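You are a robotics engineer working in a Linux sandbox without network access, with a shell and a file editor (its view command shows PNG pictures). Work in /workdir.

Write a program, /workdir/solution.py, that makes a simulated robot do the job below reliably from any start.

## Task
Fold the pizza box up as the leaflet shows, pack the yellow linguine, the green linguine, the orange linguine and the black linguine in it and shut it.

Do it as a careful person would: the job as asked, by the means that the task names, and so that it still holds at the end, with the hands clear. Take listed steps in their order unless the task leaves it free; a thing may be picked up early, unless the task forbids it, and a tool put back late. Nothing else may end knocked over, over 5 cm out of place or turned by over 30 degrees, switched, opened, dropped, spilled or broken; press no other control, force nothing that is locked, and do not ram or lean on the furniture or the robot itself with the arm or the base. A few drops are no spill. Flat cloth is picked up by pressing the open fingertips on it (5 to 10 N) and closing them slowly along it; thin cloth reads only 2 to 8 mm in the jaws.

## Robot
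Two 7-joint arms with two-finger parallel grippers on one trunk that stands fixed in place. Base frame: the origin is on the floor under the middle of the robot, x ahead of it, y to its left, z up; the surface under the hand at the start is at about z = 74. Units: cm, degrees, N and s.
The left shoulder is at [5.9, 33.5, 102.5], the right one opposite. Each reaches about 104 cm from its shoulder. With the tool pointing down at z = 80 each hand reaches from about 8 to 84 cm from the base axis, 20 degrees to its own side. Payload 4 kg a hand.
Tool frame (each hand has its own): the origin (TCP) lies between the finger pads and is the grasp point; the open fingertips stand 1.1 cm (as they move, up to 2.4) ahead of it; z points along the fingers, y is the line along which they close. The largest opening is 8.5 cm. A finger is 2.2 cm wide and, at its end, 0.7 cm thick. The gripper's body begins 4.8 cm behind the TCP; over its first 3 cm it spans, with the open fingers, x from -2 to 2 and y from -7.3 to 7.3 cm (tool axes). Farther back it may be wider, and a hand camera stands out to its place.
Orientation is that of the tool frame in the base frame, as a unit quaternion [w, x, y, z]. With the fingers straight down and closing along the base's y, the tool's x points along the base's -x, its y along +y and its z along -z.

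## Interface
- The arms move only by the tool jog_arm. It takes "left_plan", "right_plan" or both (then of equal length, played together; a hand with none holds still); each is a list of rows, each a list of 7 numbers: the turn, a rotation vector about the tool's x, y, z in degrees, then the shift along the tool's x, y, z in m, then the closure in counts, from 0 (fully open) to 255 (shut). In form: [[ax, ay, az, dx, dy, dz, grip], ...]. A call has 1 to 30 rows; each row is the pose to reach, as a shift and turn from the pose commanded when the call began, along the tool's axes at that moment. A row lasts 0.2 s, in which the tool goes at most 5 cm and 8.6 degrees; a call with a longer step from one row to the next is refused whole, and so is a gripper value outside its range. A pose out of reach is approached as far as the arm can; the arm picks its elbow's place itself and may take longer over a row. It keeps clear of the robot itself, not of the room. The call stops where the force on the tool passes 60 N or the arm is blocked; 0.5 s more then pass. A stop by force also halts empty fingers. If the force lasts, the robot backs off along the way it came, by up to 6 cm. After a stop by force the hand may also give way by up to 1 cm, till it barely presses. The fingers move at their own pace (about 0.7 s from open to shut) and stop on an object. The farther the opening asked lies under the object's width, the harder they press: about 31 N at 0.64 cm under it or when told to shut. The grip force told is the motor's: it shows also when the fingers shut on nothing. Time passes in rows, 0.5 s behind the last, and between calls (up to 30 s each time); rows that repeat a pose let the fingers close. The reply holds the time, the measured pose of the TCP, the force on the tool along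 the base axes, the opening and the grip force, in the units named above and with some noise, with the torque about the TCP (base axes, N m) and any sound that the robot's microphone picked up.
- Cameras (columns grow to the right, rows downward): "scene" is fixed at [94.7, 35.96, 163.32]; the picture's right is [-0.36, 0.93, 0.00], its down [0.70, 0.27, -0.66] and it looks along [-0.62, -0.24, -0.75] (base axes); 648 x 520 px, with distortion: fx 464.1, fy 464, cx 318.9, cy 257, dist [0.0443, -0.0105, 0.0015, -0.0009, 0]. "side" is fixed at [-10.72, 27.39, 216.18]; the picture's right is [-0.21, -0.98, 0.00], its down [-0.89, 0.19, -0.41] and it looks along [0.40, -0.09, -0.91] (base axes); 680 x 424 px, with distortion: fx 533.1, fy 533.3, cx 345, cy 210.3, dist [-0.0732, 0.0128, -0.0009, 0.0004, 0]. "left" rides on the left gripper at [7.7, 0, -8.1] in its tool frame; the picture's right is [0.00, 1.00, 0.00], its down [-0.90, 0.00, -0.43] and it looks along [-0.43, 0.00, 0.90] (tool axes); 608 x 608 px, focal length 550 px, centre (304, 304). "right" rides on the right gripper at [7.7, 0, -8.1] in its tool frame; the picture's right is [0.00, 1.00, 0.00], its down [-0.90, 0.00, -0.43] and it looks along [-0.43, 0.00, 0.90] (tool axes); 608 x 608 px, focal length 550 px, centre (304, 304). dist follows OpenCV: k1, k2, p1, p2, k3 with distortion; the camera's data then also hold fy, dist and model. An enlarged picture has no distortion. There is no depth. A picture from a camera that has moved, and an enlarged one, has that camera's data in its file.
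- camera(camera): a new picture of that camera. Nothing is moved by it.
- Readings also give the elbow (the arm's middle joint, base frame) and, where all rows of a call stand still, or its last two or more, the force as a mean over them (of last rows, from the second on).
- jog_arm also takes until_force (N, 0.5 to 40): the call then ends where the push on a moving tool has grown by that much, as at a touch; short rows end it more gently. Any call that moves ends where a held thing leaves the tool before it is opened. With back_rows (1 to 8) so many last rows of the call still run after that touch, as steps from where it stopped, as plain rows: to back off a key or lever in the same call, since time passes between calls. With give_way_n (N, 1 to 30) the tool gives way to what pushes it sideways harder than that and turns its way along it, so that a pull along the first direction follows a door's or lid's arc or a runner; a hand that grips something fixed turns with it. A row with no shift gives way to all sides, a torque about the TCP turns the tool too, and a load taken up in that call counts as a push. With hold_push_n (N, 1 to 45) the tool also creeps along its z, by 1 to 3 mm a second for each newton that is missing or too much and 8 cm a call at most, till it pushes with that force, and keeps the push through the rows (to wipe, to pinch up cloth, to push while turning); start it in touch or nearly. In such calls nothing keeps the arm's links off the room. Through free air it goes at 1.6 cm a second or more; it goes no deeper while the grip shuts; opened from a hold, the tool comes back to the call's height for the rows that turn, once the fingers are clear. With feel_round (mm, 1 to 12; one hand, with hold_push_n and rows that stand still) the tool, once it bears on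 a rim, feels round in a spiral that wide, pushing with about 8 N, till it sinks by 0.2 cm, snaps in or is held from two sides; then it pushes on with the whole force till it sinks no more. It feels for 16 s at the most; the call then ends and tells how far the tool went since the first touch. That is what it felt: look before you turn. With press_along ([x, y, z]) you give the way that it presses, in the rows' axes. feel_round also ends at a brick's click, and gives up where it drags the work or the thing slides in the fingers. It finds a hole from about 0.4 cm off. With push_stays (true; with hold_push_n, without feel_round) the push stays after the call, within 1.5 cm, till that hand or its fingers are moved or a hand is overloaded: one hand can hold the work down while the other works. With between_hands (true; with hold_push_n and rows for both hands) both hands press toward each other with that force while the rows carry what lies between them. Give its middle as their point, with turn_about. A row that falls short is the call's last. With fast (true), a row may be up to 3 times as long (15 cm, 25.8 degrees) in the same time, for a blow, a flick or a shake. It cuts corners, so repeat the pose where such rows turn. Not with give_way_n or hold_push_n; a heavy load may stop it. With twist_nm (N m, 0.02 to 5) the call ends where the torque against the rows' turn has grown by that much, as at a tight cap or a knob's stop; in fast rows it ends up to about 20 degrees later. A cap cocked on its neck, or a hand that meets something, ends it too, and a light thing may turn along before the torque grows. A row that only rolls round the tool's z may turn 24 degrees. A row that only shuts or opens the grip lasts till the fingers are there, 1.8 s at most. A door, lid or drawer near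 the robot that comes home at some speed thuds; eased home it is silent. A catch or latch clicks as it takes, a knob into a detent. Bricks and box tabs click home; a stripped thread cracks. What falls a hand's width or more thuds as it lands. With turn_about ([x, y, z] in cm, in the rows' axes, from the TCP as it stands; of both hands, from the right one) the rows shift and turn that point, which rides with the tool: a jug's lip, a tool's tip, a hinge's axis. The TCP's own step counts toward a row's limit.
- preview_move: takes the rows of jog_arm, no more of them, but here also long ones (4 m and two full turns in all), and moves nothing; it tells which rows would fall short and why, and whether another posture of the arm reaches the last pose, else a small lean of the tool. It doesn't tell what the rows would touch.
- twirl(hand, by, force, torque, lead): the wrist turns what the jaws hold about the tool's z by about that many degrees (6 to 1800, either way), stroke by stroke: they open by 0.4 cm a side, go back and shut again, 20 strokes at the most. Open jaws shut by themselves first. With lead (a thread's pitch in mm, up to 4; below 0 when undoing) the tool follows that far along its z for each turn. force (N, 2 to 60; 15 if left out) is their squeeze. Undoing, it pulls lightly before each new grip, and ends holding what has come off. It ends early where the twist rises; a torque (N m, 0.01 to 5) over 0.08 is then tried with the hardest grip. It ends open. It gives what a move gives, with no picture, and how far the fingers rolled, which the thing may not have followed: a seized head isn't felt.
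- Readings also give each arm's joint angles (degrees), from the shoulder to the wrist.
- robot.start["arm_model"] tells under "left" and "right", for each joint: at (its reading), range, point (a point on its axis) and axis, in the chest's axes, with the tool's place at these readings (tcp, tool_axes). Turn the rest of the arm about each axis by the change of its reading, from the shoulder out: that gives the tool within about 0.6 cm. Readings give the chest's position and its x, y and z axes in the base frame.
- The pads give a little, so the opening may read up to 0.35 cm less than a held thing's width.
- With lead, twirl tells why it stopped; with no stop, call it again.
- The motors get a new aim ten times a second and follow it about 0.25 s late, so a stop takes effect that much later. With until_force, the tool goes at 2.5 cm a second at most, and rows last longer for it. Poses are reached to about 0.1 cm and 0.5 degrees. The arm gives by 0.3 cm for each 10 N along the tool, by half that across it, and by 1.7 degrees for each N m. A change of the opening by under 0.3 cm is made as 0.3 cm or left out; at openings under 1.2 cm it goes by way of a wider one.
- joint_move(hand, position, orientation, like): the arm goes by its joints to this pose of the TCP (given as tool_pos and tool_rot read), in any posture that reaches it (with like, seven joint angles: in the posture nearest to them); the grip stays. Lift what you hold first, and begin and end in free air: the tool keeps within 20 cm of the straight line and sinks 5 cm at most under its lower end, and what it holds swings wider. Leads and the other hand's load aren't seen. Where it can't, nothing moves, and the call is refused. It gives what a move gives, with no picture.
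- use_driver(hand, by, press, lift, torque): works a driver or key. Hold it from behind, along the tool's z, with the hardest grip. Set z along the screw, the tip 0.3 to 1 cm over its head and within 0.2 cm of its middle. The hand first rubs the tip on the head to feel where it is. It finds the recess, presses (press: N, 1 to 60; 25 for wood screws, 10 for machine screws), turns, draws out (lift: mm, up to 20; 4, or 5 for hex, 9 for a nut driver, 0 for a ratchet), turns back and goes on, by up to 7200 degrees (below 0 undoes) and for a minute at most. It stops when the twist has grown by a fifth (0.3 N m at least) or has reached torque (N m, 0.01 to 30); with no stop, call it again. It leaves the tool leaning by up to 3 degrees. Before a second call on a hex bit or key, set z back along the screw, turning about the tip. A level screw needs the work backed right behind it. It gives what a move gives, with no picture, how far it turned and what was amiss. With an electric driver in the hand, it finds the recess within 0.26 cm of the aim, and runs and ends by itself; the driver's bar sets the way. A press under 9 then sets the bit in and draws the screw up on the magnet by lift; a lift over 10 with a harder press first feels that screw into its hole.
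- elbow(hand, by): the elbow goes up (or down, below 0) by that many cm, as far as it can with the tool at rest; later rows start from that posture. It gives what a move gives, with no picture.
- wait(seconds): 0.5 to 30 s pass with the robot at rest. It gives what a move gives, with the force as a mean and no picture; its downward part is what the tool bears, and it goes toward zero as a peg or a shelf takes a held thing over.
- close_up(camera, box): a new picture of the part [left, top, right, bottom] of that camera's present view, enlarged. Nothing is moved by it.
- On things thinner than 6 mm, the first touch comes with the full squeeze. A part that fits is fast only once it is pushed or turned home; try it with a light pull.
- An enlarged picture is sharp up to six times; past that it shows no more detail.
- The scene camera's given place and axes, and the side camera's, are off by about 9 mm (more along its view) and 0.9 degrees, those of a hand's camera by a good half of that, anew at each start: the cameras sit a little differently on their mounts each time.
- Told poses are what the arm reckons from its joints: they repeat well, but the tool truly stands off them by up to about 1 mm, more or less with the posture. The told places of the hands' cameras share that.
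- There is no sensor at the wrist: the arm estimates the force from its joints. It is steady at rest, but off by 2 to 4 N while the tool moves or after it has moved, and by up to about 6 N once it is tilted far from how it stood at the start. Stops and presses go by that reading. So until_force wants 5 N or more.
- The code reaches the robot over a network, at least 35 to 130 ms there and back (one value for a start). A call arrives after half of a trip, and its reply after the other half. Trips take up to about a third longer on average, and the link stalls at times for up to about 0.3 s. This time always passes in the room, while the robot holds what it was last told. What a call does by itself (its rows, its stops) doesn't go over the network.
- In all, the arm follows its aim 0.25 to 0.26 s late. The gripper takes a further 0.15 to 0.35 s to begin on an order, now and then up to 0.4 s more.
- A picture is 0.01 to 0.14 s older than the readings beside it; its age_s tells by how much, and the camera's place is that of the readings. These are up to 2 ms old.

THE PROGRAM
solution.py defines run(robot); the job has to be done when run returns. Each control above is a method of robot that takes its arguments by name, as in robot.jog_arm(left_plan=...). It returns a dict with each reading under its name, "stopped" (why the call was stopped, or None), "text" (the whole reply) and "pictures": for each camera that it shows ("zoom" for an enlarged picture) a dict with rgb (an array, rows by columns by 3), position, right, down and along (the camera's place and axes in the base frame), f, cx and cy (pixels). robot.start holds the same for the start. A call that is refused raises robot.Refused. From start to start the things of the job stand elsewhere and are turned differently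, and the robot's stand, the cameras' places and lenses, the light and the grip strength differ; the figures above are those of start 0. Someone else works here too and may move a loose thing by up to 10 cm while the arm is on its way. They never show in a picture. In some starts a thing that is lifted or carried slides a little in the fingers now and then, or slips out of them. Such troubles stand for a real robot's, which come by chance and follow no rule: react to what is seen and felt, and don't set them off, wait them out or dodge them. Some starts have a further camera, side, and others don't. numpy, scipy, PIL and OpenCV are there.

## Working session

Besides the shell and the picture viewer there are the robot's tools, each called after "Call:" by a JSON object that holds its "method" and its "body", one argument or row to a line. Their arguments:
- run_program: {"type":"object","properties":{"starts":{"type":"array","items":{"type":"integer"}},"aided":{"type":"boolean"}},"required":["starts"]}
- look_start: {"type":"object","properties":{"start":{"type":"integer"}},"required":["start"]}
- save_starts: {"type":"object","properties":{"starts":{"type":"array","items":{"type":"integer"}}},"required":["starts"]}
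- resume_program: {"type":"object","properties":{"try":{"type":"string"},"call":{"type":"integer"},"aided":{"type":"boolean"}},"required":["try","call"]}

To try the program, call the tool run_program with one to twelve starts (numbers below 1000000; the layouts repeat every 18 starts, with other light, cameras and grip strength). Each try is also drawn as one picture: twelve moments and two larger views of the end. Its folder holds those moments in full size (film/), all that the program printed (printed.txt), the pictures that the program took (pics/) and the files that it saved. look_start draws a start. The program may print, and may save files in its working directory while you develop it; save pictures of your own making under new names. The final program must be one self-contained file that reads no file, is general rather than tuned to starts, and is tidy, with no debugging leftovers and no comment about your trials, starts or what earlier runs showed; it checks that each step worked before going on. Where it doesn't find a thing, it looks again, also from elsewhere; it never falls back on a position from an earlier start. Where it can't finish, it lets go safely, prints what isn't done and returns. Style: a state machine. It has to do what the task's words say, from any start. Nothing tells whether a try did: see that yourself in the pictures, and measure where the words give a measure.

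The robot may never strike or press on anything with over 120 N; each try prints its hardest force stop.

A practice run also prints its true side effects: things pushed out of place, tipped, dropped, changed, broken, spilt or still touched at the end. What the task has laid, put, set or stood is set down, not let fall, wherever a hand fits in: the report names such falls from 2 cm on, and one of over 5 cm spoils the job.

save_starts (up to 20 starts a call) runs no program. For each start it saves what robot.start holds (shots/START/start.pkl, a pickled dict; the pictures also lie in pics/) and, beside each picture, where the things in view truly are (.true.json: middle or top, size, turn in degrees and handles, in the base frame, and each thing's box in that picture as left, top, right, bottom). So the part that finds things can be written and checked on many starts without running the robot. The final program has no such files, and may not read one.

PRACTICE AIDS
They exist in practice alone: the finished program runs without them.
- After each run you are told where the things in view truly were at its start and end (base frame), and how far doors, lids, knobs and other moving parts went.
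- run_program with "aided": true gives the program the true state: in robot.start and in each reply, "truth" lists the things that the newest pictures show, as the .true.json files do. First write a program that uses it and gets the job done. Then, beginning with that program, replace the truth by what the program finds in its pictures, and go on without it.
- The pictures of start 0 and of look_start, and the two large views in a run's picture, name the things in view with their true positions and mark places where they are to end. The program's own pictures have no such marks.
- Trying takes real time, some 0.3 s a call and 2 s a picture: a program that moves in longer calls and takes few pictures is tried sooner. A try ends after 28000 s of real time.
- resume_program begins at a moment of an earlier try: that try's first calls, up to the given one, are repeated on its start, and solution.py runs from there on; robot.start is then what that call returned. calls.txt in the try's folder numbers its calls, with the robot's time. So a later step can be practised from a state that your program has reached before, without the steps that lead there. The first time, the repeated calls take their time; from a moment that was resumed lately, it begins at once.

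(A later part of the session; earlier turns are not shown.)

```bash
cd /workdir; cat runs/044_start33/log.txt | tail -80; echo ------; cat runs/044_start23/log.txt | tail -40
```

```text
== find #0 [ 45. -16.   0.] J [-36.  42. -76.  75.  40.  92. 146.] [ 17.  24. -23.  80.   9.  78. 140.]
== place #11 [ 44.6 -16.1   1.3] J [-63. -33. -76.  90. -34.  72.   4.] [  8. -19.  26. 109.  -0.  64.  19.]
heights {'left': np.float64(-0.034706302473964), 'right': np.float64(-0.10470630247397139)}
forces [ 0.6 -2.2  6.6] [ 1.2 -3.2  4.9]
== calibrate #17 [ 44. -14.   0.] J [-105.  -56. -112.   71.  -50.   84.    7.] [ 12.  20.  22. 111. -10.  50.  15.]
cal [ 0.02  0.08  0.23  0.2  -0.02  0.12] [565 200] [ 44.15 -14.35   0.92]
cal [-0.06 -0.06 -0.47 -0.22 -0.21  0.32] [692 568] [ 44.22 -14.72   0.81]
== sides #51 [ 44.2 -14.7   0.8] J [-111.  -36. -117.   90.  -33.   74.   87.] [ 36.  26.  47. 108. -18.  55. -81.]
look err -0.06,-0.31,-0.1 [197 166] #59 t=66 
cracked #63 t=76 NS=46 |r [-7.0,-4.0,3.2] F[-14,-3,6] w6.76 f9
look err -0.05,-0.27,-0.3 [192 147] #68 t=79 NS=18
cracked #72 t=90 FS=54 |r [6.7,-4.0,3.6] F[12,-3,6] w6.72 f7
look err -0.07,-0.29,-0.1 [190 145] #77 t=93 FS=23
look err 0.01,-0.29,-0.2 [189 143] #87 t=103 
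bent #91 t=116 FS=134 |r [3.6,-3.6,2.8] F[5,1,2] w4.37 f2
look err -0.07,-0.26,-0.1 [182  94] #96 t=121 FS=78
  STOP stopped in row 1 (left hand): the held thing left the tool; the commanded pose is now the measured one
look err -0.01,-0.28,-0.1 [182  93] #107 t=132 
bent #111 t=144 NS=137 NFE=-5 NBE=-5 |r [-3.3,-3.8,2.6] F[-2,-2,4] w4.41 f2
look err -0.09,-0.27,0.2 [175  86] #116 t=149 NS=79
== ears #116 [ 44.6 -14.9   0.7] J [-130.  -60. -144.  103. -104.   67.  142.] [ 44.  23.  43. 107. -11.  57. -87.]
ear #120 t=162 NS=77 NBE=143 |r [-5.7,-6.8,2.0] F[2,-1,0] w0.0 f30
look err -0.08,-0.29,-0.0 [166  93] #125 t=167 NBE=83
ear #129 t=182 FS=75 FBE=142 |r [5.8,-6.8,2.0] F[-1,1,0] w0.0 f31
look err -0.08,-0.26,-0.0 [158 101] #134 t=189 FBE=82
  STOP stopped in row 4 (left hand): the held thing left the tool; the commanded pose is now the measured one
look err -0.09,0.08,-0.3 [142  45] #146 t=207 
ear #150 t=220 NFE=143 |l [-5.7,6.8,2.1] F[0,0,0] w0.0 f34
look err -0.06,0.11,-0.0 [132  54] #155 t=225 NFE=83
ear #159 t=238 FFE=142 |l [5.7,6.7,2.1] F[-1,0,1] w0.0 f34
look err -0.15,0.09,-0.3 [124  50] #164 t=244 FFE=83
== inner_wall #164 [ 44.7 -14.9   0.9] J [-119.  -36. -122.  102.  -61.   68.  110.] [-12.  46.  -5. 117. -59.  38.  63.]
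cracked #168 t=255 WT=8 IW=59 |l [0.2,11.7,4.2] F[-1,9,12] w6.68 f8
look err -0.08,0.18,-0.4 [123  59] #173 t=260 IW=26
inner #176 t=274 WT=13 IW=155 |l [0.0,10.8,1.1] F[-1,1,5] w0.0 f33
look err -0.10,1.44,-0.5 [79 37] #181 t=280 FW=3 IW=91
== front_wall #181 [ 44.8 -15.1   1. ] J [-120.  -35. -122.  102.  -61.   68.  110.] [-12.  46.  -5. 117. -59.  38.  63.]
raised #183 t=289 FFE=92 NFE=88 FW=85 IW=87 |l [0.1,6.2,5.3] F[-2,4,2] w6.55 f2
  STOP stopped in row 4 (left hand): the held thing left the tool; the commanded pose is now the measured one
rolled #192 t=303 FS=86 NS=86 FFE=90 NFE=90 FW=90 WT=33 IW=126 |l [0.1,8.1,2.6] F[-2,-5,12] w1.51 f39
pinched #195 t=309 WT=54 IW=122 |l [-0.1,8.3,1.1] F[0,-6,5] w1.07 f4
  TXT right hand out of reach, approached as far as the arm can: row 3 (row 3: the arm would meet the other arm; short by 1.5 cm and 3.0 degrees)
Traceback (most recent call last):
  File "solution.py", line 1152, in run
    s.state = getattr(s, s.state)()
              ~~~~~~~~~~~~~~~~~~~^^
  File "solution.py", line 944, in front_wall
    arms.travel(right=[self.tips((-7, -6, 14), 120, (-10, -15)), self.tips((-6, 3, 13), 180, (-aside[1], -10)), over, near])
    ~~~~~~~~~~~^^^^^^^^^^^^^^^^^^^^^^^^^^^^^^^^^^^^^^^^^^^^^^^^^^^^^^^^^^^^^^^^^^^^^^^^^^^^^^^^^^^^^^^^^^^^^^^^^^^^^^^^^^^^^
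  File "solution.py", line 549, in travel
    self.play({hand: self.path(hand, poses) for hand, poses in goals.items()})
    ~~~~~~~~~^^^^^^^^^^^^^^^^^^^^^^^^^^^^^^^^^^^^^^^^^^^^^^^^^^^^^^^^^^^^^^^^^
  File "solution.py", line 539, in play
    raise Trouble(stop or 'a pose was out of reach')
<run_path>.Trouble: a pose was out of reach

end #199 t=319 FS=88 NS=88 FFE=90 NFE=90 FBE=82 NBE=83 FW=91 WT=57 IW=120
------
== find #0 [ 45. -16.   0.] J [ -8.  31. -43.  81.  21.  77. 144.] [-29.  42. -63.  80.  37.  80. 146.]
== place #11 [ 62.4 -21.6 -22.8] J [ 10.   9. -55.  90.  27.  67. -51.] [-41. -15.  -6. 108. -17.  66.  39.]
heights {'left': np.float64(-0.13173900588515153), 'right': np.float64(-0.01470630247396798)}
forces [3.6 1.4 4.6] [-1.1  2.8  6.1]
== calibrate #17 [ 51.  -22.5   0. ] J [ 30.  50. -40.  67.  39.  59. -52.] [-25.  30. -16.  95.   9.  56.   6.]
cal [ 0.41 -0.02 -0.44  0.02  0.3   0.13] [498  18] [ 57.86 -24.59  35.06]
cal [-0.35 -0.59  0.63  0.49 -0.12  0.05] [620  17] [ 59.33 -23.55  35.45]
== sides #52 [ 59.3 -23.5  35.5] J [ 22.  46. -50.  67.  34.  81. -13.] [ -3.  50.   4.  53.   0.  75. -60.]
look err 1.21,0.11,-0.2 [165 109] #60 t=71 
  STOP stopped in row 9 (right hand): the force on the tool passed its limit at 90 N (the readings are from after the stop) (hand on the other arm); the commanded pose is now the measured one
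Traceback (most recent call last):
  File "solution.py", line 1152, in run
    s.state = getattr(s, s.state)()
              ~~~~~~~~~~~~~~~~~~~^^
  File "solution.py", line 888, in sides
    self.crack(name)
    ~~~~~~~~~~^^^^^^
  File "solution.py", line 818, in crack
    self.arms.travel(**{hand: [over, near]})
    ~~~~~~~~~~~~~~~~^^^^^^^^^^^^^^^^^^^^^^^^
  File "solution.py", line 549, in travel
    self.play({hand: self.path(hand, poses) for hand, poses in goals.items()})
    ~~~~~~~~~^^^^^^^^^^^^^^^^^^^^^^^^^^^^^^^^^^^^^^^^^^^^^^^^^^^^^^^^^^^^^^^^^
  File "solution.py", line 539, in play
    raise Trouble(stop or 'a pose was out of reach')
<run_path>.Trouble: stopped in row 9 (right hand): the force on the tool passed its limit at 90 N (the readings are from after the stop) (hand on the other arm); the commanded pose is now the measured one

end #62 t=74 
```

```bash
cd /workdir; wc src/* dev/*.py; cat src/10_geom.py src/20_blank.py
```

```text
   43   139  1041 src/10_geom.py
  125   674  5468 src/20_blank.py
  253  1726 13798 src/30_vision.py
  168   843  7388 src/40_arms.py
  502  2887 24692 src/50_job.py
  251  2143 14412 dev/base.py
   22   153  1207 dev/e1.py
   34   242  1931 dev/e2.py
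   18   176  1271 dev/e3.py
   34   242  1931 dev/e_close.py
   13   127   957 dev/lib.py
   19   116   947 dev/m_truth.py
   12    41   562 dev/mont.py
   14    34   632 dev/ortho.py
   18    44   911 dev/ov.py
   21   190  1321 dev/t_cal.py
   23   193  1438 dev/t_cal2.py
   11    56   472 dev/t_cal3.py
   13    68   914 dev/t_cal4.py
   22    88  1239 dev/t_cal5.py
   17   172   916 dev/t_flat.py
    2     6   132 dev/t_outline.py
   18    82  1145 dev/t_plan.py
   71   470  4460 dev/tail.py
 1724 10912 89185 total
"""Fold a pizza box from its flat blank, pack four nests of linguine in it and shut it.

Lengths are in cm and angles in degrees. The box frame has its origin on the table under the middle of the
box's floor, y toward the front wall and z up; "near" is its -x side and "far" its +x side.
"""
import re

import cv2
import numpy as np
from scipy import ndimage
from scipy.spatial.transform import Rotation

X, Y, Z = np.eye(3)
HANDS = ('left', 'right')


def vec(*values):
    return np.array(values, float)


def heading(az):
    return vec(np.cos(np.radians(az)), np.sin(np.radians(az)), 0)


def azimuth(v):
    return float(np.degrees(np.arctan2(v[1], v[0])))


def wrap(angle):
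    return (angle + 180) % 360 - 180


def turn(rotvec):
    """The matrix of a rotation vector given in degrees."""
    return cv2.Rodrigues(np.radians(np.asarray(rotvec, float)))[0]


def rotvec(matrix):
    return np.degrees(Rotation.from_matrix(matrix).as_rotvec())


def unit(v):
    return v / np.maximum(np.linalg.norm(v, axis=-1, keepdims=True), 1e-9)


# ---------------------------------------------------------------------------------------------- the blank

CARD = 0.3


class Panel:
    """A panel of the flat blank: it hangs on its parent by a crease through `crease`, and reaches out along `out`."""

    def __init__(self, parent, crease, out, outline):
        self.parent = parent
        self.crease = vec(*crease, CARD / 2)
        self.out = vec(*out, 0)
        self.axis = np.cross(self.out, Z)
        self.outline = np.array(outline, float)

    def mirrored(self, parent):
        return Panel(parent, self.crease[:2] * (-1, 1), self.out[:2] * (-1, 1), self.outline[::-1] * (-1, 1))


def symmetric(half):
    return half + [(-x, y) for x, y in half[::-1]]


def make_panels():
    side = Panel('floor', (8.15, 0), (1, 0), [(8.15, -8.3), (12.4, -8.3), (12.4, 8.35), (8.15, 8.35)])
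    front_ear = Panel('far side', (0, 8.35), (0, 1), [(8.42, 8.35), (12.2, 8.35), (12.2, 11.95), (11.25, 13.87), (8.42, 13.87)])
    back_ear = Panel('far side', (0, -8.3), (0, -1), [(8.42, -13.32), (11.25, -13.32), (12.2, -11.4), (12.2, -8.3), (8.42, -8.3)])
    wing = Panel('lid', (7.7, 0), (1, 0), [(7.7, -28.45), (11.2, -27.15), (11.2, -17.4), (10.55, -16.05), (9.85, -15.0), (9.0, -14.1), (8.2, -13.6), (7.7, -13.55)])
    return {
        'floor': Panel(None, (0, 0), (0, 1), symmetric([(8.15, -8.6), (8.15, 8.65)])),
        'far side': side,
        'near side': side.mirrored('floor'),
        'far front ear': front_ear,
        'near front ear': front_ear.mirrored('near side'),
        'far back ear': back_ear,
        'near back ear': back_ear.mirrored('near side'),
        'front wall': Panel('floor', (0, 8.65), (0, 1), symmetric([(8.3, 8.65), (8.3, 13.0)])),
        'wall top': Panel('front wall', (0, 13.0), (0, 1), symmetric([(7.85, 13.0), (7.85, 13.7)])),
        'inner wall': Panel('wall top', (0, 13.7), (0, 1),
                            symmetric([(7.85, 13.7), (7.58, 17.7), (6.25, 17.7), (6.05, 18.0), (2.9, 18.0), (2.7, 17.7)])),
        'back wall': Panel('floor', (0, -8.6), (0, -1), symmetric([(8.15, -12.92), (8.15, -8.6)])),
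        'lid': Panel('back wall', (0, -12.92), (0, -1), symmetric([(7.7, -29.15), (7.7, -12.92)])),
        'far wing': wing,
        'near wing': wing.mirrored('lid'),
        'flap': Panel('lid', (0, -29.15), (0, -1), symmetric([(6.1, -32.6), (7.2, -29.15)])),
    }


PANELS = make_panels()
NAMES = list(PANELS)
GRID, GRID_CORNER = 20, vec(-14, -35)


def make_labels():
    """A map of the flat blank that holds each panel's number, and -1 beside the blank."""
    labels = np.full((55 * GRID, 28 * GRID), -1, np.int32)
    for k, panel in enumerate(PANELS.values()):
        cv2.fillPoly(labels, [np.round(((panel.outline - GRID_CORNER) * GRID - 0.5) * 16).astype(np.int32)], k, shift=4)
    return labels


LABELS = make_labels()


def label_at(points):
    cell = np.clip(((points[..., :2] - GRID_CORNER) * GRID), 0, (LABELS.shape[1] - 1, LABELS.shape[0] - 1)).astype(int)
    return LABELS[cell[..., 1], cell[..., 0]]


def make_rim(spacing=0.4):
    """Points along the cut edges: the panel's number, the place and the direction that leads off the panel."""
    owner, place, outward = [], [], []
    for k, panel in enumerate(PANELS.values()):
        for a, b in zip(panel.outline, np.roll(panel.outline, -1, axis=0)):
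            length = np.linalg.norm(b - a)
            along = (b - a) / length
            off = vec(along[1], -along[0])
            count = int(length / spacing)
            for s in (np.arange(count) - (count - 1) / 2) * spacing + length / 2:
                if label_at(a + along * s + off * 0.08) < 0:
                    owner.append(k)
                    place.append([*(a + along * s), CARD / 2])
                    outward.append([*off, 0])
    return np.array(owner), np.array(place), np.array(outward)


RIM_OWNER, RIM_PLACE, RIM_OUT = make_rim()


class Box:
    """Where the box stands (x, y, yaw, on a table at height z) and how far each panel is folded."""

    def __init__(self, x, y, yaw, z, folds=None):
        self.x, self.y, self.yaw, self.z = float(x), float(y), float(yaw), float(z)
        self.folds = dict.fromkeys(NAMES, 0.0) if folds is None else dict(folds)
        self.origin = vec(x, y, z)
        self.axes = turn(Z * yaw)

    def shifted(self, dx=0.0, dy=0.0, dyaw=0.0):
        return Box(self.x + dx, self.y + dy, self.yaw + dyaw, self.z, self.folds)

    def folded(self, folds):
        return Box(self.x, self.y, self.yaw, self.z, {**self.folds, **folds})

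    def world(self, point):
        return self.origin + np.asarray(point, float) @ self.axes.T

    def local(self, point):
        return (np.asarray(point, float) - self.origin) @ self.axes

    def gap(self, other):
        """How far the ends of the blank lie from those of the other."""
        ends = [(0, 15, 0), (0, -30, 0)]
        return float(np.linalg.norm((self.world(ends) - other.world(ends))[:, :2], axis=1).max())

    def frames(self):
        """For each panel, the rotation and the shift that take it from the flat blank to the room."""
        frames = {}
        for name, panel in PANELS.items():
            R, t = frames.get(panel.parent, (self.axes, self.origin))
            fold = turn(panel.axis * self.folds[name])
            frames[name] = R @ fold, t + R @ (panel.crease - fold @ panel.crease)
        return np.array([R for R, _ in frames.values()]), np.array([t for _, t in frames.values()])
```

```bash
cd /workdir; cat src/30_vision.py src/40_arms.py
```

```text
# ---------------------------------------------------------------------------------------------- seeing the box

class View:
    """A picture with its camera. `mount` corrects the told camera: a shift and a turn along its own axes."""

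    def __init__(self, picture, camera, mount, width=None):
        self.camera = camera
        self.rgb = np.asarray(picture['rgb'], np.float32)
        red, green, blue = np.moveaxis(self.rgb + 6, 2, 0)
        self.tint = np.log(red / blue)
        self.light = np.log((red + green + blue) / 3)
        self.told = np.asarray(picture['position'], float), np.column_stack([picture[k] for k in ('right', 'down', 'along')])
        self.f = picture['f']
        self.centre = vec(picture['cx'], picture['cy']) - 0.5
        self.set_mount(mount)
        self.free = np.ones(self.tint.shape, bool)
        if width is not None:
            rows, columns = np.indices(self.tint.shape)
            aside = np.abs(columns - self.centre[0])
            below = rows - 400 - 3 * width
            self.free = (below < 0) | (aside < 25 * width - 30 - 0.1 * below) | (aside > 27 * width + 50 + 1.1 * below)

    def set_mount(self, mount):
        position, axes = self.told
        self.position, self.axes = position + axes @ mount[:3], axes @ turn(mount[3:])

    def project(self, points):
        seen = (points - self.position) @ self.axes
        return self.centre + self.f * seen[..., :2] / np.maximum(seen[..., 2:], 1e-3)

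    def rays(self, pixels):
        flat = (pixels - self.centre) / self.f
        return np.concatenate([flat, np.ones_like(flat[..., :1])], axis=-1) @ self.axes.T

    def at_height(self, pixels, z):
        rays = self.rays(pixels)
        return self.position + rays * ((z - self.position[2]) / np.minimum(rays[..., 2:], -1e-3))

    def shows(self, pixels, margin=0):
        return ((pixels >= margin) & (pixels <= vec(*self.tint.shape[::-1]) - 1 - margin)).all(axis=-1)

    @staticmethod
    def sample(image, pixels):
        return cv2.remap(image, pixels.astype(np.float32), None, cv2.INTER_LINEAR, borderMode=cv2.BORDER_REPLICATE)


def first_hit(frames, origin, rays):
    """For each ray, the multiple of it at which it first meets card."""
    R, t = frames
    start = np.einsum('kji,kj->ki', R, origin - t)
    way = np.einsum('kji,nj->kni', R, rays)
    reach = (CARD / 2 - start[:, None, 2]) / np.where(np.abs(way[..., 2]) < 1e-6, 1e-6, way[..., 2])
    met = label_at(start[:, None] + way * reach[..., None]) == np.arange(len(R))[:, None]
    return np.where(met & (reach > 0), reach, np.inf).min(axis=0)


class Rim:
    """The points of the box's cut edges that a view can show, each on the face that is turned to the camera."""

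    def __init__(self, box, view, only=None):
        frames = R, t = box.frames()
        pick = np.arange(len(RIM_OWNER)) if only is None else np.flatnonzero(np.isin(RIM_OWNER, [NAMES.index(n) for n in only]))
        owner = RIM_OWNER[pick]
        middle = np.einsum('nij,nj->ni', R[owner], RIM_PLACE[pick]) + t[owner]
        outward = np.einsum('nij,nj->ni', R[owner], RIM_OUT[pick])
        facing = (unit(view.position - middle) * R[owner, :, 2]).sum(axis=1)
        lift = np.sign(facing)[:, None] * CARD / 2
        point = middle + lift * R[owner, :, 2]
        pixel = view.project(point)
        along = unit(view.project(point + 0.05 * np.cross(R[owner, :, 2], outward)) - pixel)
        normal = along[:, ::-1] * (1, -1)
        normal *= np.sign(((view.project(point + 0.05 * outward) - pixel) * normal).sum(axis=1))[:, None]
        cut = np.maximum(((view.project(2 * middle - point) - pixel) * normal).sum(axis=1), 0)
        clear = first_hit(frames, view.position, middle - 0.05 * outward - view.position) > 0.985
        beyond = [np.isinf(first_hit(frames, view.position, view.rays(pixel + normal * (cut[:, None] + d)))) for d in (3, 7)]
        keep = clear & (np.abs(facing) > 0.12) & view.shows(pixel, 10)
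        self.owner, self.local = owner[keep], (RIM_PLACE[pick] + lift * Z)[keep]
        self.pixel, self.normal, self.cut = pixel[keep], normal[keep], cut[keep]
        self.skyline = (beyond[0] & beyond[1])[keep]
        self.view = view

    def measure(self, window):
        """How far along its normal the picture shows each point's edge, in pixels; NaN where it shows none."""
        if not len(self.owner):
            return np.zeros(0)
        steps = np.arange(-window - 6, window + 20)
        line = self.pixel[:, None] + self.normal[:, None] * steps[:, None]
        across = self.normal[:, None, ::-1] * (1, -1)
        tint, light = (np.mean([self.view.sample(image, line + across * d) for d in (-2, -1, 0, 1, 2)], axis=0)
                       for image in (self.view.tint, self.view.light))
        rows = np.arange(len(line))[:, None]
        at = np.arange(5, 2 * window + 8)[None]
        far = at + np.minimum(np.round(self.cut).astype(int), 11)[:, None] + 3
        drop = (tint[rows, at - 3] + tint[rows, at - 4] - tint[rows, far] - tint[rows, far + 2]) / 2
        dark = light[rows, at - 3] - light[rows, far + 2]
        plain = np.abs(light[rows, at - 2] - light[rows, at - 5]) < 0.25
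        d_light, d_tint = (v[rows, at - 1] - v[rows, at + 1] for v in (light, tint))
        strength = np.hypot(np.where(self.cut[:, None] > 1.5, np.maximum(d_light, 0), d_light), 1.5 * np.maximum(d_tint, 0))
        peak = np.zeros_like(strength, bool)
        peak[:, 1:-1] = (strength[:, 1:-1] >= strength[:, :-2]) & (strength[:, 1:-1] > strength[:, 2:])
        good = peak & plain & (strength > 0.12) & (drop > 0.18) & (drop < 0.9) & (dark < 1.2) & self.skyline[:, None]
        best = np.clip(np.argmax(strength * good, axis=1), 1, strength.shape[1] - 2)[:, None]
        before, here, after = (strength[rows, best + d] for d in (-1, 0, 1))
        offset = best - window - 1 + 0.5 * (before - after) / np.minimum(before - 2 * here + after, -1e-6)
        return np.where(good.any(axis=1), offset[:, 0], np.nan)


def fit_box(box, views, free=None, mounts=None, windows=(12, 6, 3, 3)):
    """Fit the box's outline to the views.

    `free` gives the folds that are fitted too, each with its expected spread; `mounts` (camera: correction) are
    improved in place. Returns the box and, for each panel, how many rim points should show and how many do.
    """
    free, cameras = free or {}, list(mounts or ())
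    start = np.concatenate([[box.x, box.y, box.yaw], [box.folds[name] for name in free], *[mounts[c] for c in cameras]])
    spread = np.concatenate([[3, 3, 10], list(free.values()), [0.5] * 6 * len(cameras)])
    expected = np.where(np.arange(len(start)) < 3 + len(free), start, 0)

    def unpack(state):
        for k, camera in enumerate(cameras):
            mounts[camera] = state[3 + len(free) + 6 * k:][:6]
        for view in views:
            if view.camera in cameras:
                view.set_mount(mounts[view.camera])
        return Box(*state[:3], box.z, {**box.folds, **dict(zip(free, state[3:]))})

    def misses(state, rims, offsets):
        R, t = unpack(state).frames()
        return np.concatenate([
            ((rim.view.project(np.einsum('nij,nj->ni', R[rim.owner], rim.local) + t[rim.owner]) - rim.pixel) * rim.normal).sum(axis=1)
            - offset for rim, offset in zip(rims, offsets)])

    state = start.copy()
    for window in windows:
        rims = [Rim(unpack(state), view) for view in views]
        offsets = [rim.measure(window) for rim in rims]
        miss = misses(state, rims, offsets)
        found = np.isfinite(miss)
        slope = np.column_stack([(misses(state + d, rims, offsets) - miss)[found] / 0.01 for d in np.eye(len(state)) * 0.01])
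        step = np.zeros(len(state))
        for scale in np.geomspace(window, max(window / 5, 0.7), 6):
            weight = 1 / (1 + ((miss[found] + slope @ step) / scale) ** 2) ** 2
            step = -np.linalg.solve(slope.T @ (slope * weight[:, None]) + np.diag(4 / spread ** 2),
                                    slope.T @ (miss[found] * weight) + 4 * (state - expected) / spread ** 2)
        state = state + step
    close = np.abs(np.nan_to_num(misses(state, rims, offsets), nan=99)) < 1.8
    owner, skyline = (np.concatenate([getattr(rim, key) for rim in rims]) for key in ('owner', 'skyline'))
    return unpack(state), {name: (int((skyline & (owner == k)).sum()), int((close & (owner == k)).sum())) for k, name in enumerate(NAMES)}


class Chart:
    """A grid on the table top, onto which views are laid."""

    CELL = 0.5

    def __init__(self, x_range, y_range, z):
        self.corner, self.z = vec(x_range[0], y_range[0]), z
        self.x, self.y = np.meshgrid(np.arange(*x_range, self.CELL), np.arange(*y_range, self.CELL), indexing='ij')

    def lay(self, view, image, height=0.0):
        """The image as seen from above, and which cells the view shows."""
        pixels = view.project(np.stack([self.x, self.y, np.full_like(self.x, self.z + height)], axis=-1))
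        blur = max(0.4 * self.CELL * view.f / (view.position[2] - self.z - height), 0.5)
        shown = view.shows(pixels, 2) & (view.sample(view.free.astype(np.float32), pixels) > 0.99)
        return view.sample(cv2.GaussianBlur(image, (0, 0), blur), pixels), shown

    def stamp(self, polygons, radius):
        """A square patch round the origin with the polygons filled in."""
        half = int(radius / self.CELL)
        patch = np.zeros((2 * half + 1,) * 2, np.uint8)
        for polygon in polygons:
            corners = (np.asarray(polygon)[:, 1::-1] / self.CELL + half) * 16
            cv2.fillPoly(patch, [corners.round().astype(np.int32)], 1, shift=4)
        return patch.astype(np.float32)

    @staticmethod
    def correlate(image, patch):
        return cv2.filter2D(image.astype(np.float32), -1, patch.astype(np.float32), borderType=cv2.BORDER_CONSTANT)


def silhouette(box, eye):
    """The panels' shadows on the table, as cast from the eye, about the box's origin."""
    shadows = []
    for panel, R, t in zip(PANELS.values(), *box.frames()):
        corners = np.column_stack([panel.outline, np.full(len(panel.outline), CARD / 2)]) @ R.T + t
        shadows.append(eye + (corners - eye) * (eye[2] - box.z) / np.maximum(eye[2] - corners[:, 2:], 5) - box.origin)
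    return shadows


def search_box(box, views, chart, yaws):
    """The place and yaw at which the box's outline best meets the steps of tint in the views."""
    slopes = []
    for view in views:
        tint, shown = chart.lay(view, view.tint, CARD)
        slope = np.array(np.gradient(tint)) * ndimage.binary_erosion(shown)
        slope *= np.minimum(1, 0.15 / np.maximum(np.hypot(*slope), 1e-6))
        slopes.append(ndimage.gaussian_filter(slope, (0, 1, 1)))
    if max(box.folds.values()) < 5:
        views, slopes = views[:1], [np.sum(slopes, axis=0)]
    best = (-np.inf, box)
    for yaw in yaws:
        turned, score = Box(box.x, box.y, yaw, box.z, box.folds), 0
        for view, slope in zip(views, slopes):
            outline = np.gradient(ndimage.gaussian_filter(chart.stamp(silhouette(turned, view.position), 40), 1))
            score = score + chart.correlate(slope[0], outline[0]) + chart.correlate(slope[1], outline[1])
        cell = np.unravel_index(np.argmax(score), score.shape)
        if score[cell] > best[0]:
            best = score[cell], Box(chart.x[cell], chart.y[cell], yaw, box.z, box.folds)
    return best[1]


def clutter(box, views, chart):
    """For each cell, 0 where the table is bare or under the box, 1 where it is not, and between where it is unseen."""
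    bare, seen = np.zeros((2, *chart.x.shape))
    cells = np.stack([chart.x, chart.y, np.full_like(chart.x, box.z)], axis=-1)
    for view in views:
        (tint, shown), (light, _) = (chart.lay(view, image) for image in (view.tint, view.light))
        covered = np.isfinite(first_hit(box.frames(), view.position, cells.reshape(-1, 3) - view.position)).reshape(shown.shape)
        near = ndimage.distance_transform_edt(~covered) * chart.CELL
        beside = shown & (near > 1.5) & (near < 4)
        if not covered.any() or beside.sum() < 50:
            continue
        smooth = cv2.GaussianBlur(view.light, (0, 0), 1.0)
        sharp, _ = chart.lay(view, cv2.dilate(np.hypot(*np.gradient(smooth)), np.ones((5, 5), np.uint8)))
        plain = (np.abs(tint - np.percentile(tint[beside], 35)) < 0.17) & (sharp < 0.07) & (light > np.median(light[beside]) - 1.0)
        bare += shown & (plain | (near < 1.5))
        seen += shown
    return np.where(seen > 0, bare < 0.5 * seen, 0.2)


def plan_work_place(box, blocked, chart):
    """The place for the box that leaves room for the hands and lies well within their reach."""
    def patch(x0, x1, y0, y1, yaw):
        return chart.stamp([np.array([(x0, y0, 0), (x1, y0, 0), (x1, y1, 0), (x0, y1, 0)]) @ turn(Z * yaw).T], 42)

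    def outside(value, low, high):
        return np.maximum(np.maximum(low - value, value - high), 0)

    best = (np.inf, box)
    for yaw in (0, -4, 4, -8, 8):
        room = sum(weight * np.maximum(patch(-13 - more, 16 + more, -33 - more, 14 + more, yaw),
                                       patch(-8 - more, 8 + more, 0, 20.5 + more, yaw))
                   for more, weight in ((0, 1.0), (1.5, 0.2), (3.5, 0.03)))
        cost = chart.correlate(blocked, room) * chart.CELL ** 2 + 0.08 * abs(yaw)
        cost += 0.06 * outside(chart.x, 43, 46) ** 2 + 0.02 * outside(chart.y, -20, -14) ** 2
        cost += 0.02 * np.hypot(chart.x - box.x, chart.y - box.y)
        cost[(outside(chart.x, 35, 52) > 0) | (outside(chart.y, -32, 0) > 0)] = np.inf
        cell = np.unravel_index(np.argmin(cost), cost.shape)
        if cost[cell] < best[0]:
            best = cost[cell], Box(chart.x[cell], chart.y[cell], yaw, box.z, box.folds)
    return best[1]


# ---------------------------------------------------------------------------------------------- the arms
# A pose is seven numbers: the TCP, the heading of the hand's camera (not wrapped, as the wrist cannot spin round),
# the lean of the wrist off the vertical (toward x and toward y), and the jaws' opening.

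DOWN = np.diag([-1.0, 1.0, -1.0])
CAMERA_PLACE = vec(7.7, 0, -8.1)
CAMERA_PITCH = 25.5
WRIST = 31.0
WRIST_RANGE = (25.5, 71.5)
OPEN = 8.5


class Trouble(Exception):
    """A step cannot go on as planned."""


def leaning(lean):
    return turn(vec(-lean[1], lean[0], 0))


def tool_axes(pose):
    return leaning(pose[4:6]) @ turn(Z * (pose[3] - 180)) @ DOWN


def finger_length(width):
    """How far the fingertips stand ahead of the TCP at this opening."""
    return 2.45 - 8.12 * (1 - np.sqrt(1 - ((width / 2 - 0.62) / 6.657) ** 2))


def moved(pose, shift):
    return pose + np.pad(np.asarray(shift, float), (0, 4))


def opened(pose, width):
    return np.append(pose[:6], width)


class Arms:
    def __init__(self, robot):
        self.robot = robot
        self.readings = dict(robot.start)
        self.clicks = 0
        self.aim, self.shoulder = {}, {}
        for hand in HANDS:
            model = robot.start['arm_model'][hand]
            self.shoulder[hand] = self.read('chest position') + np.array(model['point'][1]) @ self.read('chest axes')
            forearm = azimuth(self.read(hand + '_tool_pos') - self.read(hand + '_elbow'))
            self.aim[hand] = vec(0, 0, 0, forearm + model['axis'][6][2] * model['at'][6], 0, 0, min(self.width(hand), OPEN))
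            self.settle(hand)

    def call(self, control, **arguments):
        reply = getattr(self.robot, control)(**arguments)
        self.readings.update(reply)
        self.clicks += sum(line.count('click') for line in reply['text'].splitlines() if line.startswith('heard'))
        return reply

    def read(self, name):
        return np.array(self.readings[name], float)

    def width(self, hand):
        return float(self.readings[hand + '_grip_width'])

    def force(self, hand):
        return self.read(hand + '_contact_force')

    def pose(self, hand):
        """The measured pose, with the opening that was asked."""
        axes = Rotation.from_quat(np.roll(self.read(hand + '_tool_rot'), -1)).as_matrix()
        lean = -unit(axes[:2, 2]) * np.degrees(np.arccos(np.clip(-axes[2, 2], -1, 1)))
        az = self.aim[hand][3] + wrap(azimuth(leaning(lean).T @ axes[:, 0]) - self.aim[hand][3])
        return vec(*self.read(hand + '_tool_pos'), az, *lean, self.aim[hand][6])

    def settle(self, hand):
        """Count later moves from where the hand is."""
        self.aim[hand] = self.pose(hand)

    def wait(self, seconds):
        self.call('wait', seconds=seconds)

    def rows(self, hand, poses):
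        origin, axes = self.aim[hand][:3], tool_axes(self.aim[hand])
        return [[*rotvec(axes.T @ tool_axes(pose)).tolist(), *((pose[:3] - origin) @ axes / 100).tolist(),
                 int(np.clip(round(255 * (1 - pose[6] / OPEN)), 0, 255))] for pose in poses]

    def path(self, hand, poses, stride=4.0, swing=8.0):
        """The rows that lead through the poses, none longer than stride or turning more than swing."""
        steps = []
        for a, b in zip([self.aim[hand], *poses], poses):
            count = max(np.linalg.norm(b[:3] - a[:3]) / stride, np.linalg.norm(b[3:6] - a[3:6]) / swing, 1)
            steps += [opened(a + (b - a) * t, b[6]) for t in np.linspace(0, 1, int(np.ceil(count - 1e-6)) + 1)[1:]]
        return steps

    def play(self, plans, **options):
        """Play rows for one hand or both. Returns whether a touch ended them."""
        length = max(map(len, plans.values()))
        plans = {hand: rows + rows[-1:] * (length - len(rows)) for hand, rows in plans.items()}
        done = 0
        while done < length:
            count = min(30, length - done)
            while any(abs(rows[done + count - 1][3] - self.aim[hand][3]) > 165 for hand, rows in plans.items()) and count > 1:
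                count -= 1
            parts = {hand: rows[done:done + count] for hand, rows in plans.items()}
            reply = self.call('jog_arm', **{hand + '_plan': self.rows(hand, rows) for hand, rows in parts.items()}, **options)
            stop = reply['stopped'] or ''
            for hand, rows in parts.items():
                self.aim[hand] = rows[-1]
                if stop or 'out of reach' in reply['text']:
                    self.settle(hand)
            if 'changed by as much' in stop:
                return True
            if 'held thing left' in stop:
                done += max(int(re.search(r'row (\d+)', stop).group(1)) - 1, 1)
                plans = {hand: self.path(hand, rows[done:] or rows[-1:], 4.9, 8.5) for hand, rows in plans.items()}
                return self.play(plans, **options)
            if stop or 'out of reach' in reply['text']:
                raise Trouble(stop or 'a pose was out of reach')
            done += count
        return False

    def stroke(self, hand, poses, stride=1.0, swing=4.0, **options):
        """Lead a hand through poses at which it may touch things."""
        return self.play({hand: self.path(hand, poses, stride, swing)}, **options)

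    def travel(self, **goals):
        """Lead one hand or both through poses in free air."""
        self.play({hand: self.path(hand, poses) for hand, poses in goals.items()})
        for hand in goals:
            self.settle(hand)

    def jaws(self, hand, width, rows=4):
        self.play({hand: [opened(self.aim[hand], width)] * rows})

    def touch(self, hand, pose, force=5):
        """Feel toward the pose. Returns whether something was met on the way."""
        return self.stroke(hand, [pose], 0.1, until_force=force)

    def lean_on(self, hand, force):
        """Press straight down, and keep pressing while the other hand works."""
        pose = self.aim[hand]
        self.play({hand: [pose] * 8}, hold_push_n=force, push_stays=True, press_along=(-Z @ tool_axes(pose)).tolist())

    def lift(self, hand, by):
        """Take a hand off what it bears on."""
        self.settle(hand)
        start = self.aim[hand]
        self.stroke(hand, [moved(start, Z * 2)], 0.6)
        self.settle(hand)
        self.travel(**{hand: [moved(start, Z * by)]})

    def shortfall(self, hand, poses):
        """By how much the wrist would have to leave the shell round the shoulder that it can reach."""
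        spans = [np.linalg.norm(pose[:3] - tool_axes(pose)[:, 2] * WRIST - self.shoulder[hand]) for pose in poses]
        return max(WRIST_RANGE[0] - min(spans), max(spans) - WRIST_RANGE[1], 0)

    def reaches(self, hand, poses):
        steps = self.path(hand, poses)
        steps = [steps[k] for k in np.unique(np.linspace(0, len(steps) - 1, 30).round().astype(int))]
        return 'every row is in reach' in self.call('preview_move', **{hand + '_plan': self.rows(hand, steps)})['text']

    def choose(self, hand, make, variants):
        """The first variant for which the hand can go through all of the poses make(variant)."""
        ranked = sorted(variants, key=lambda variant: self.shortfall(hand, make(variant)))
        for variant in ranked:
            if self.reaches(hand, make(variant)):
                return variant
        raise Trouble(f'the {hand} hand does not reach its work')
```

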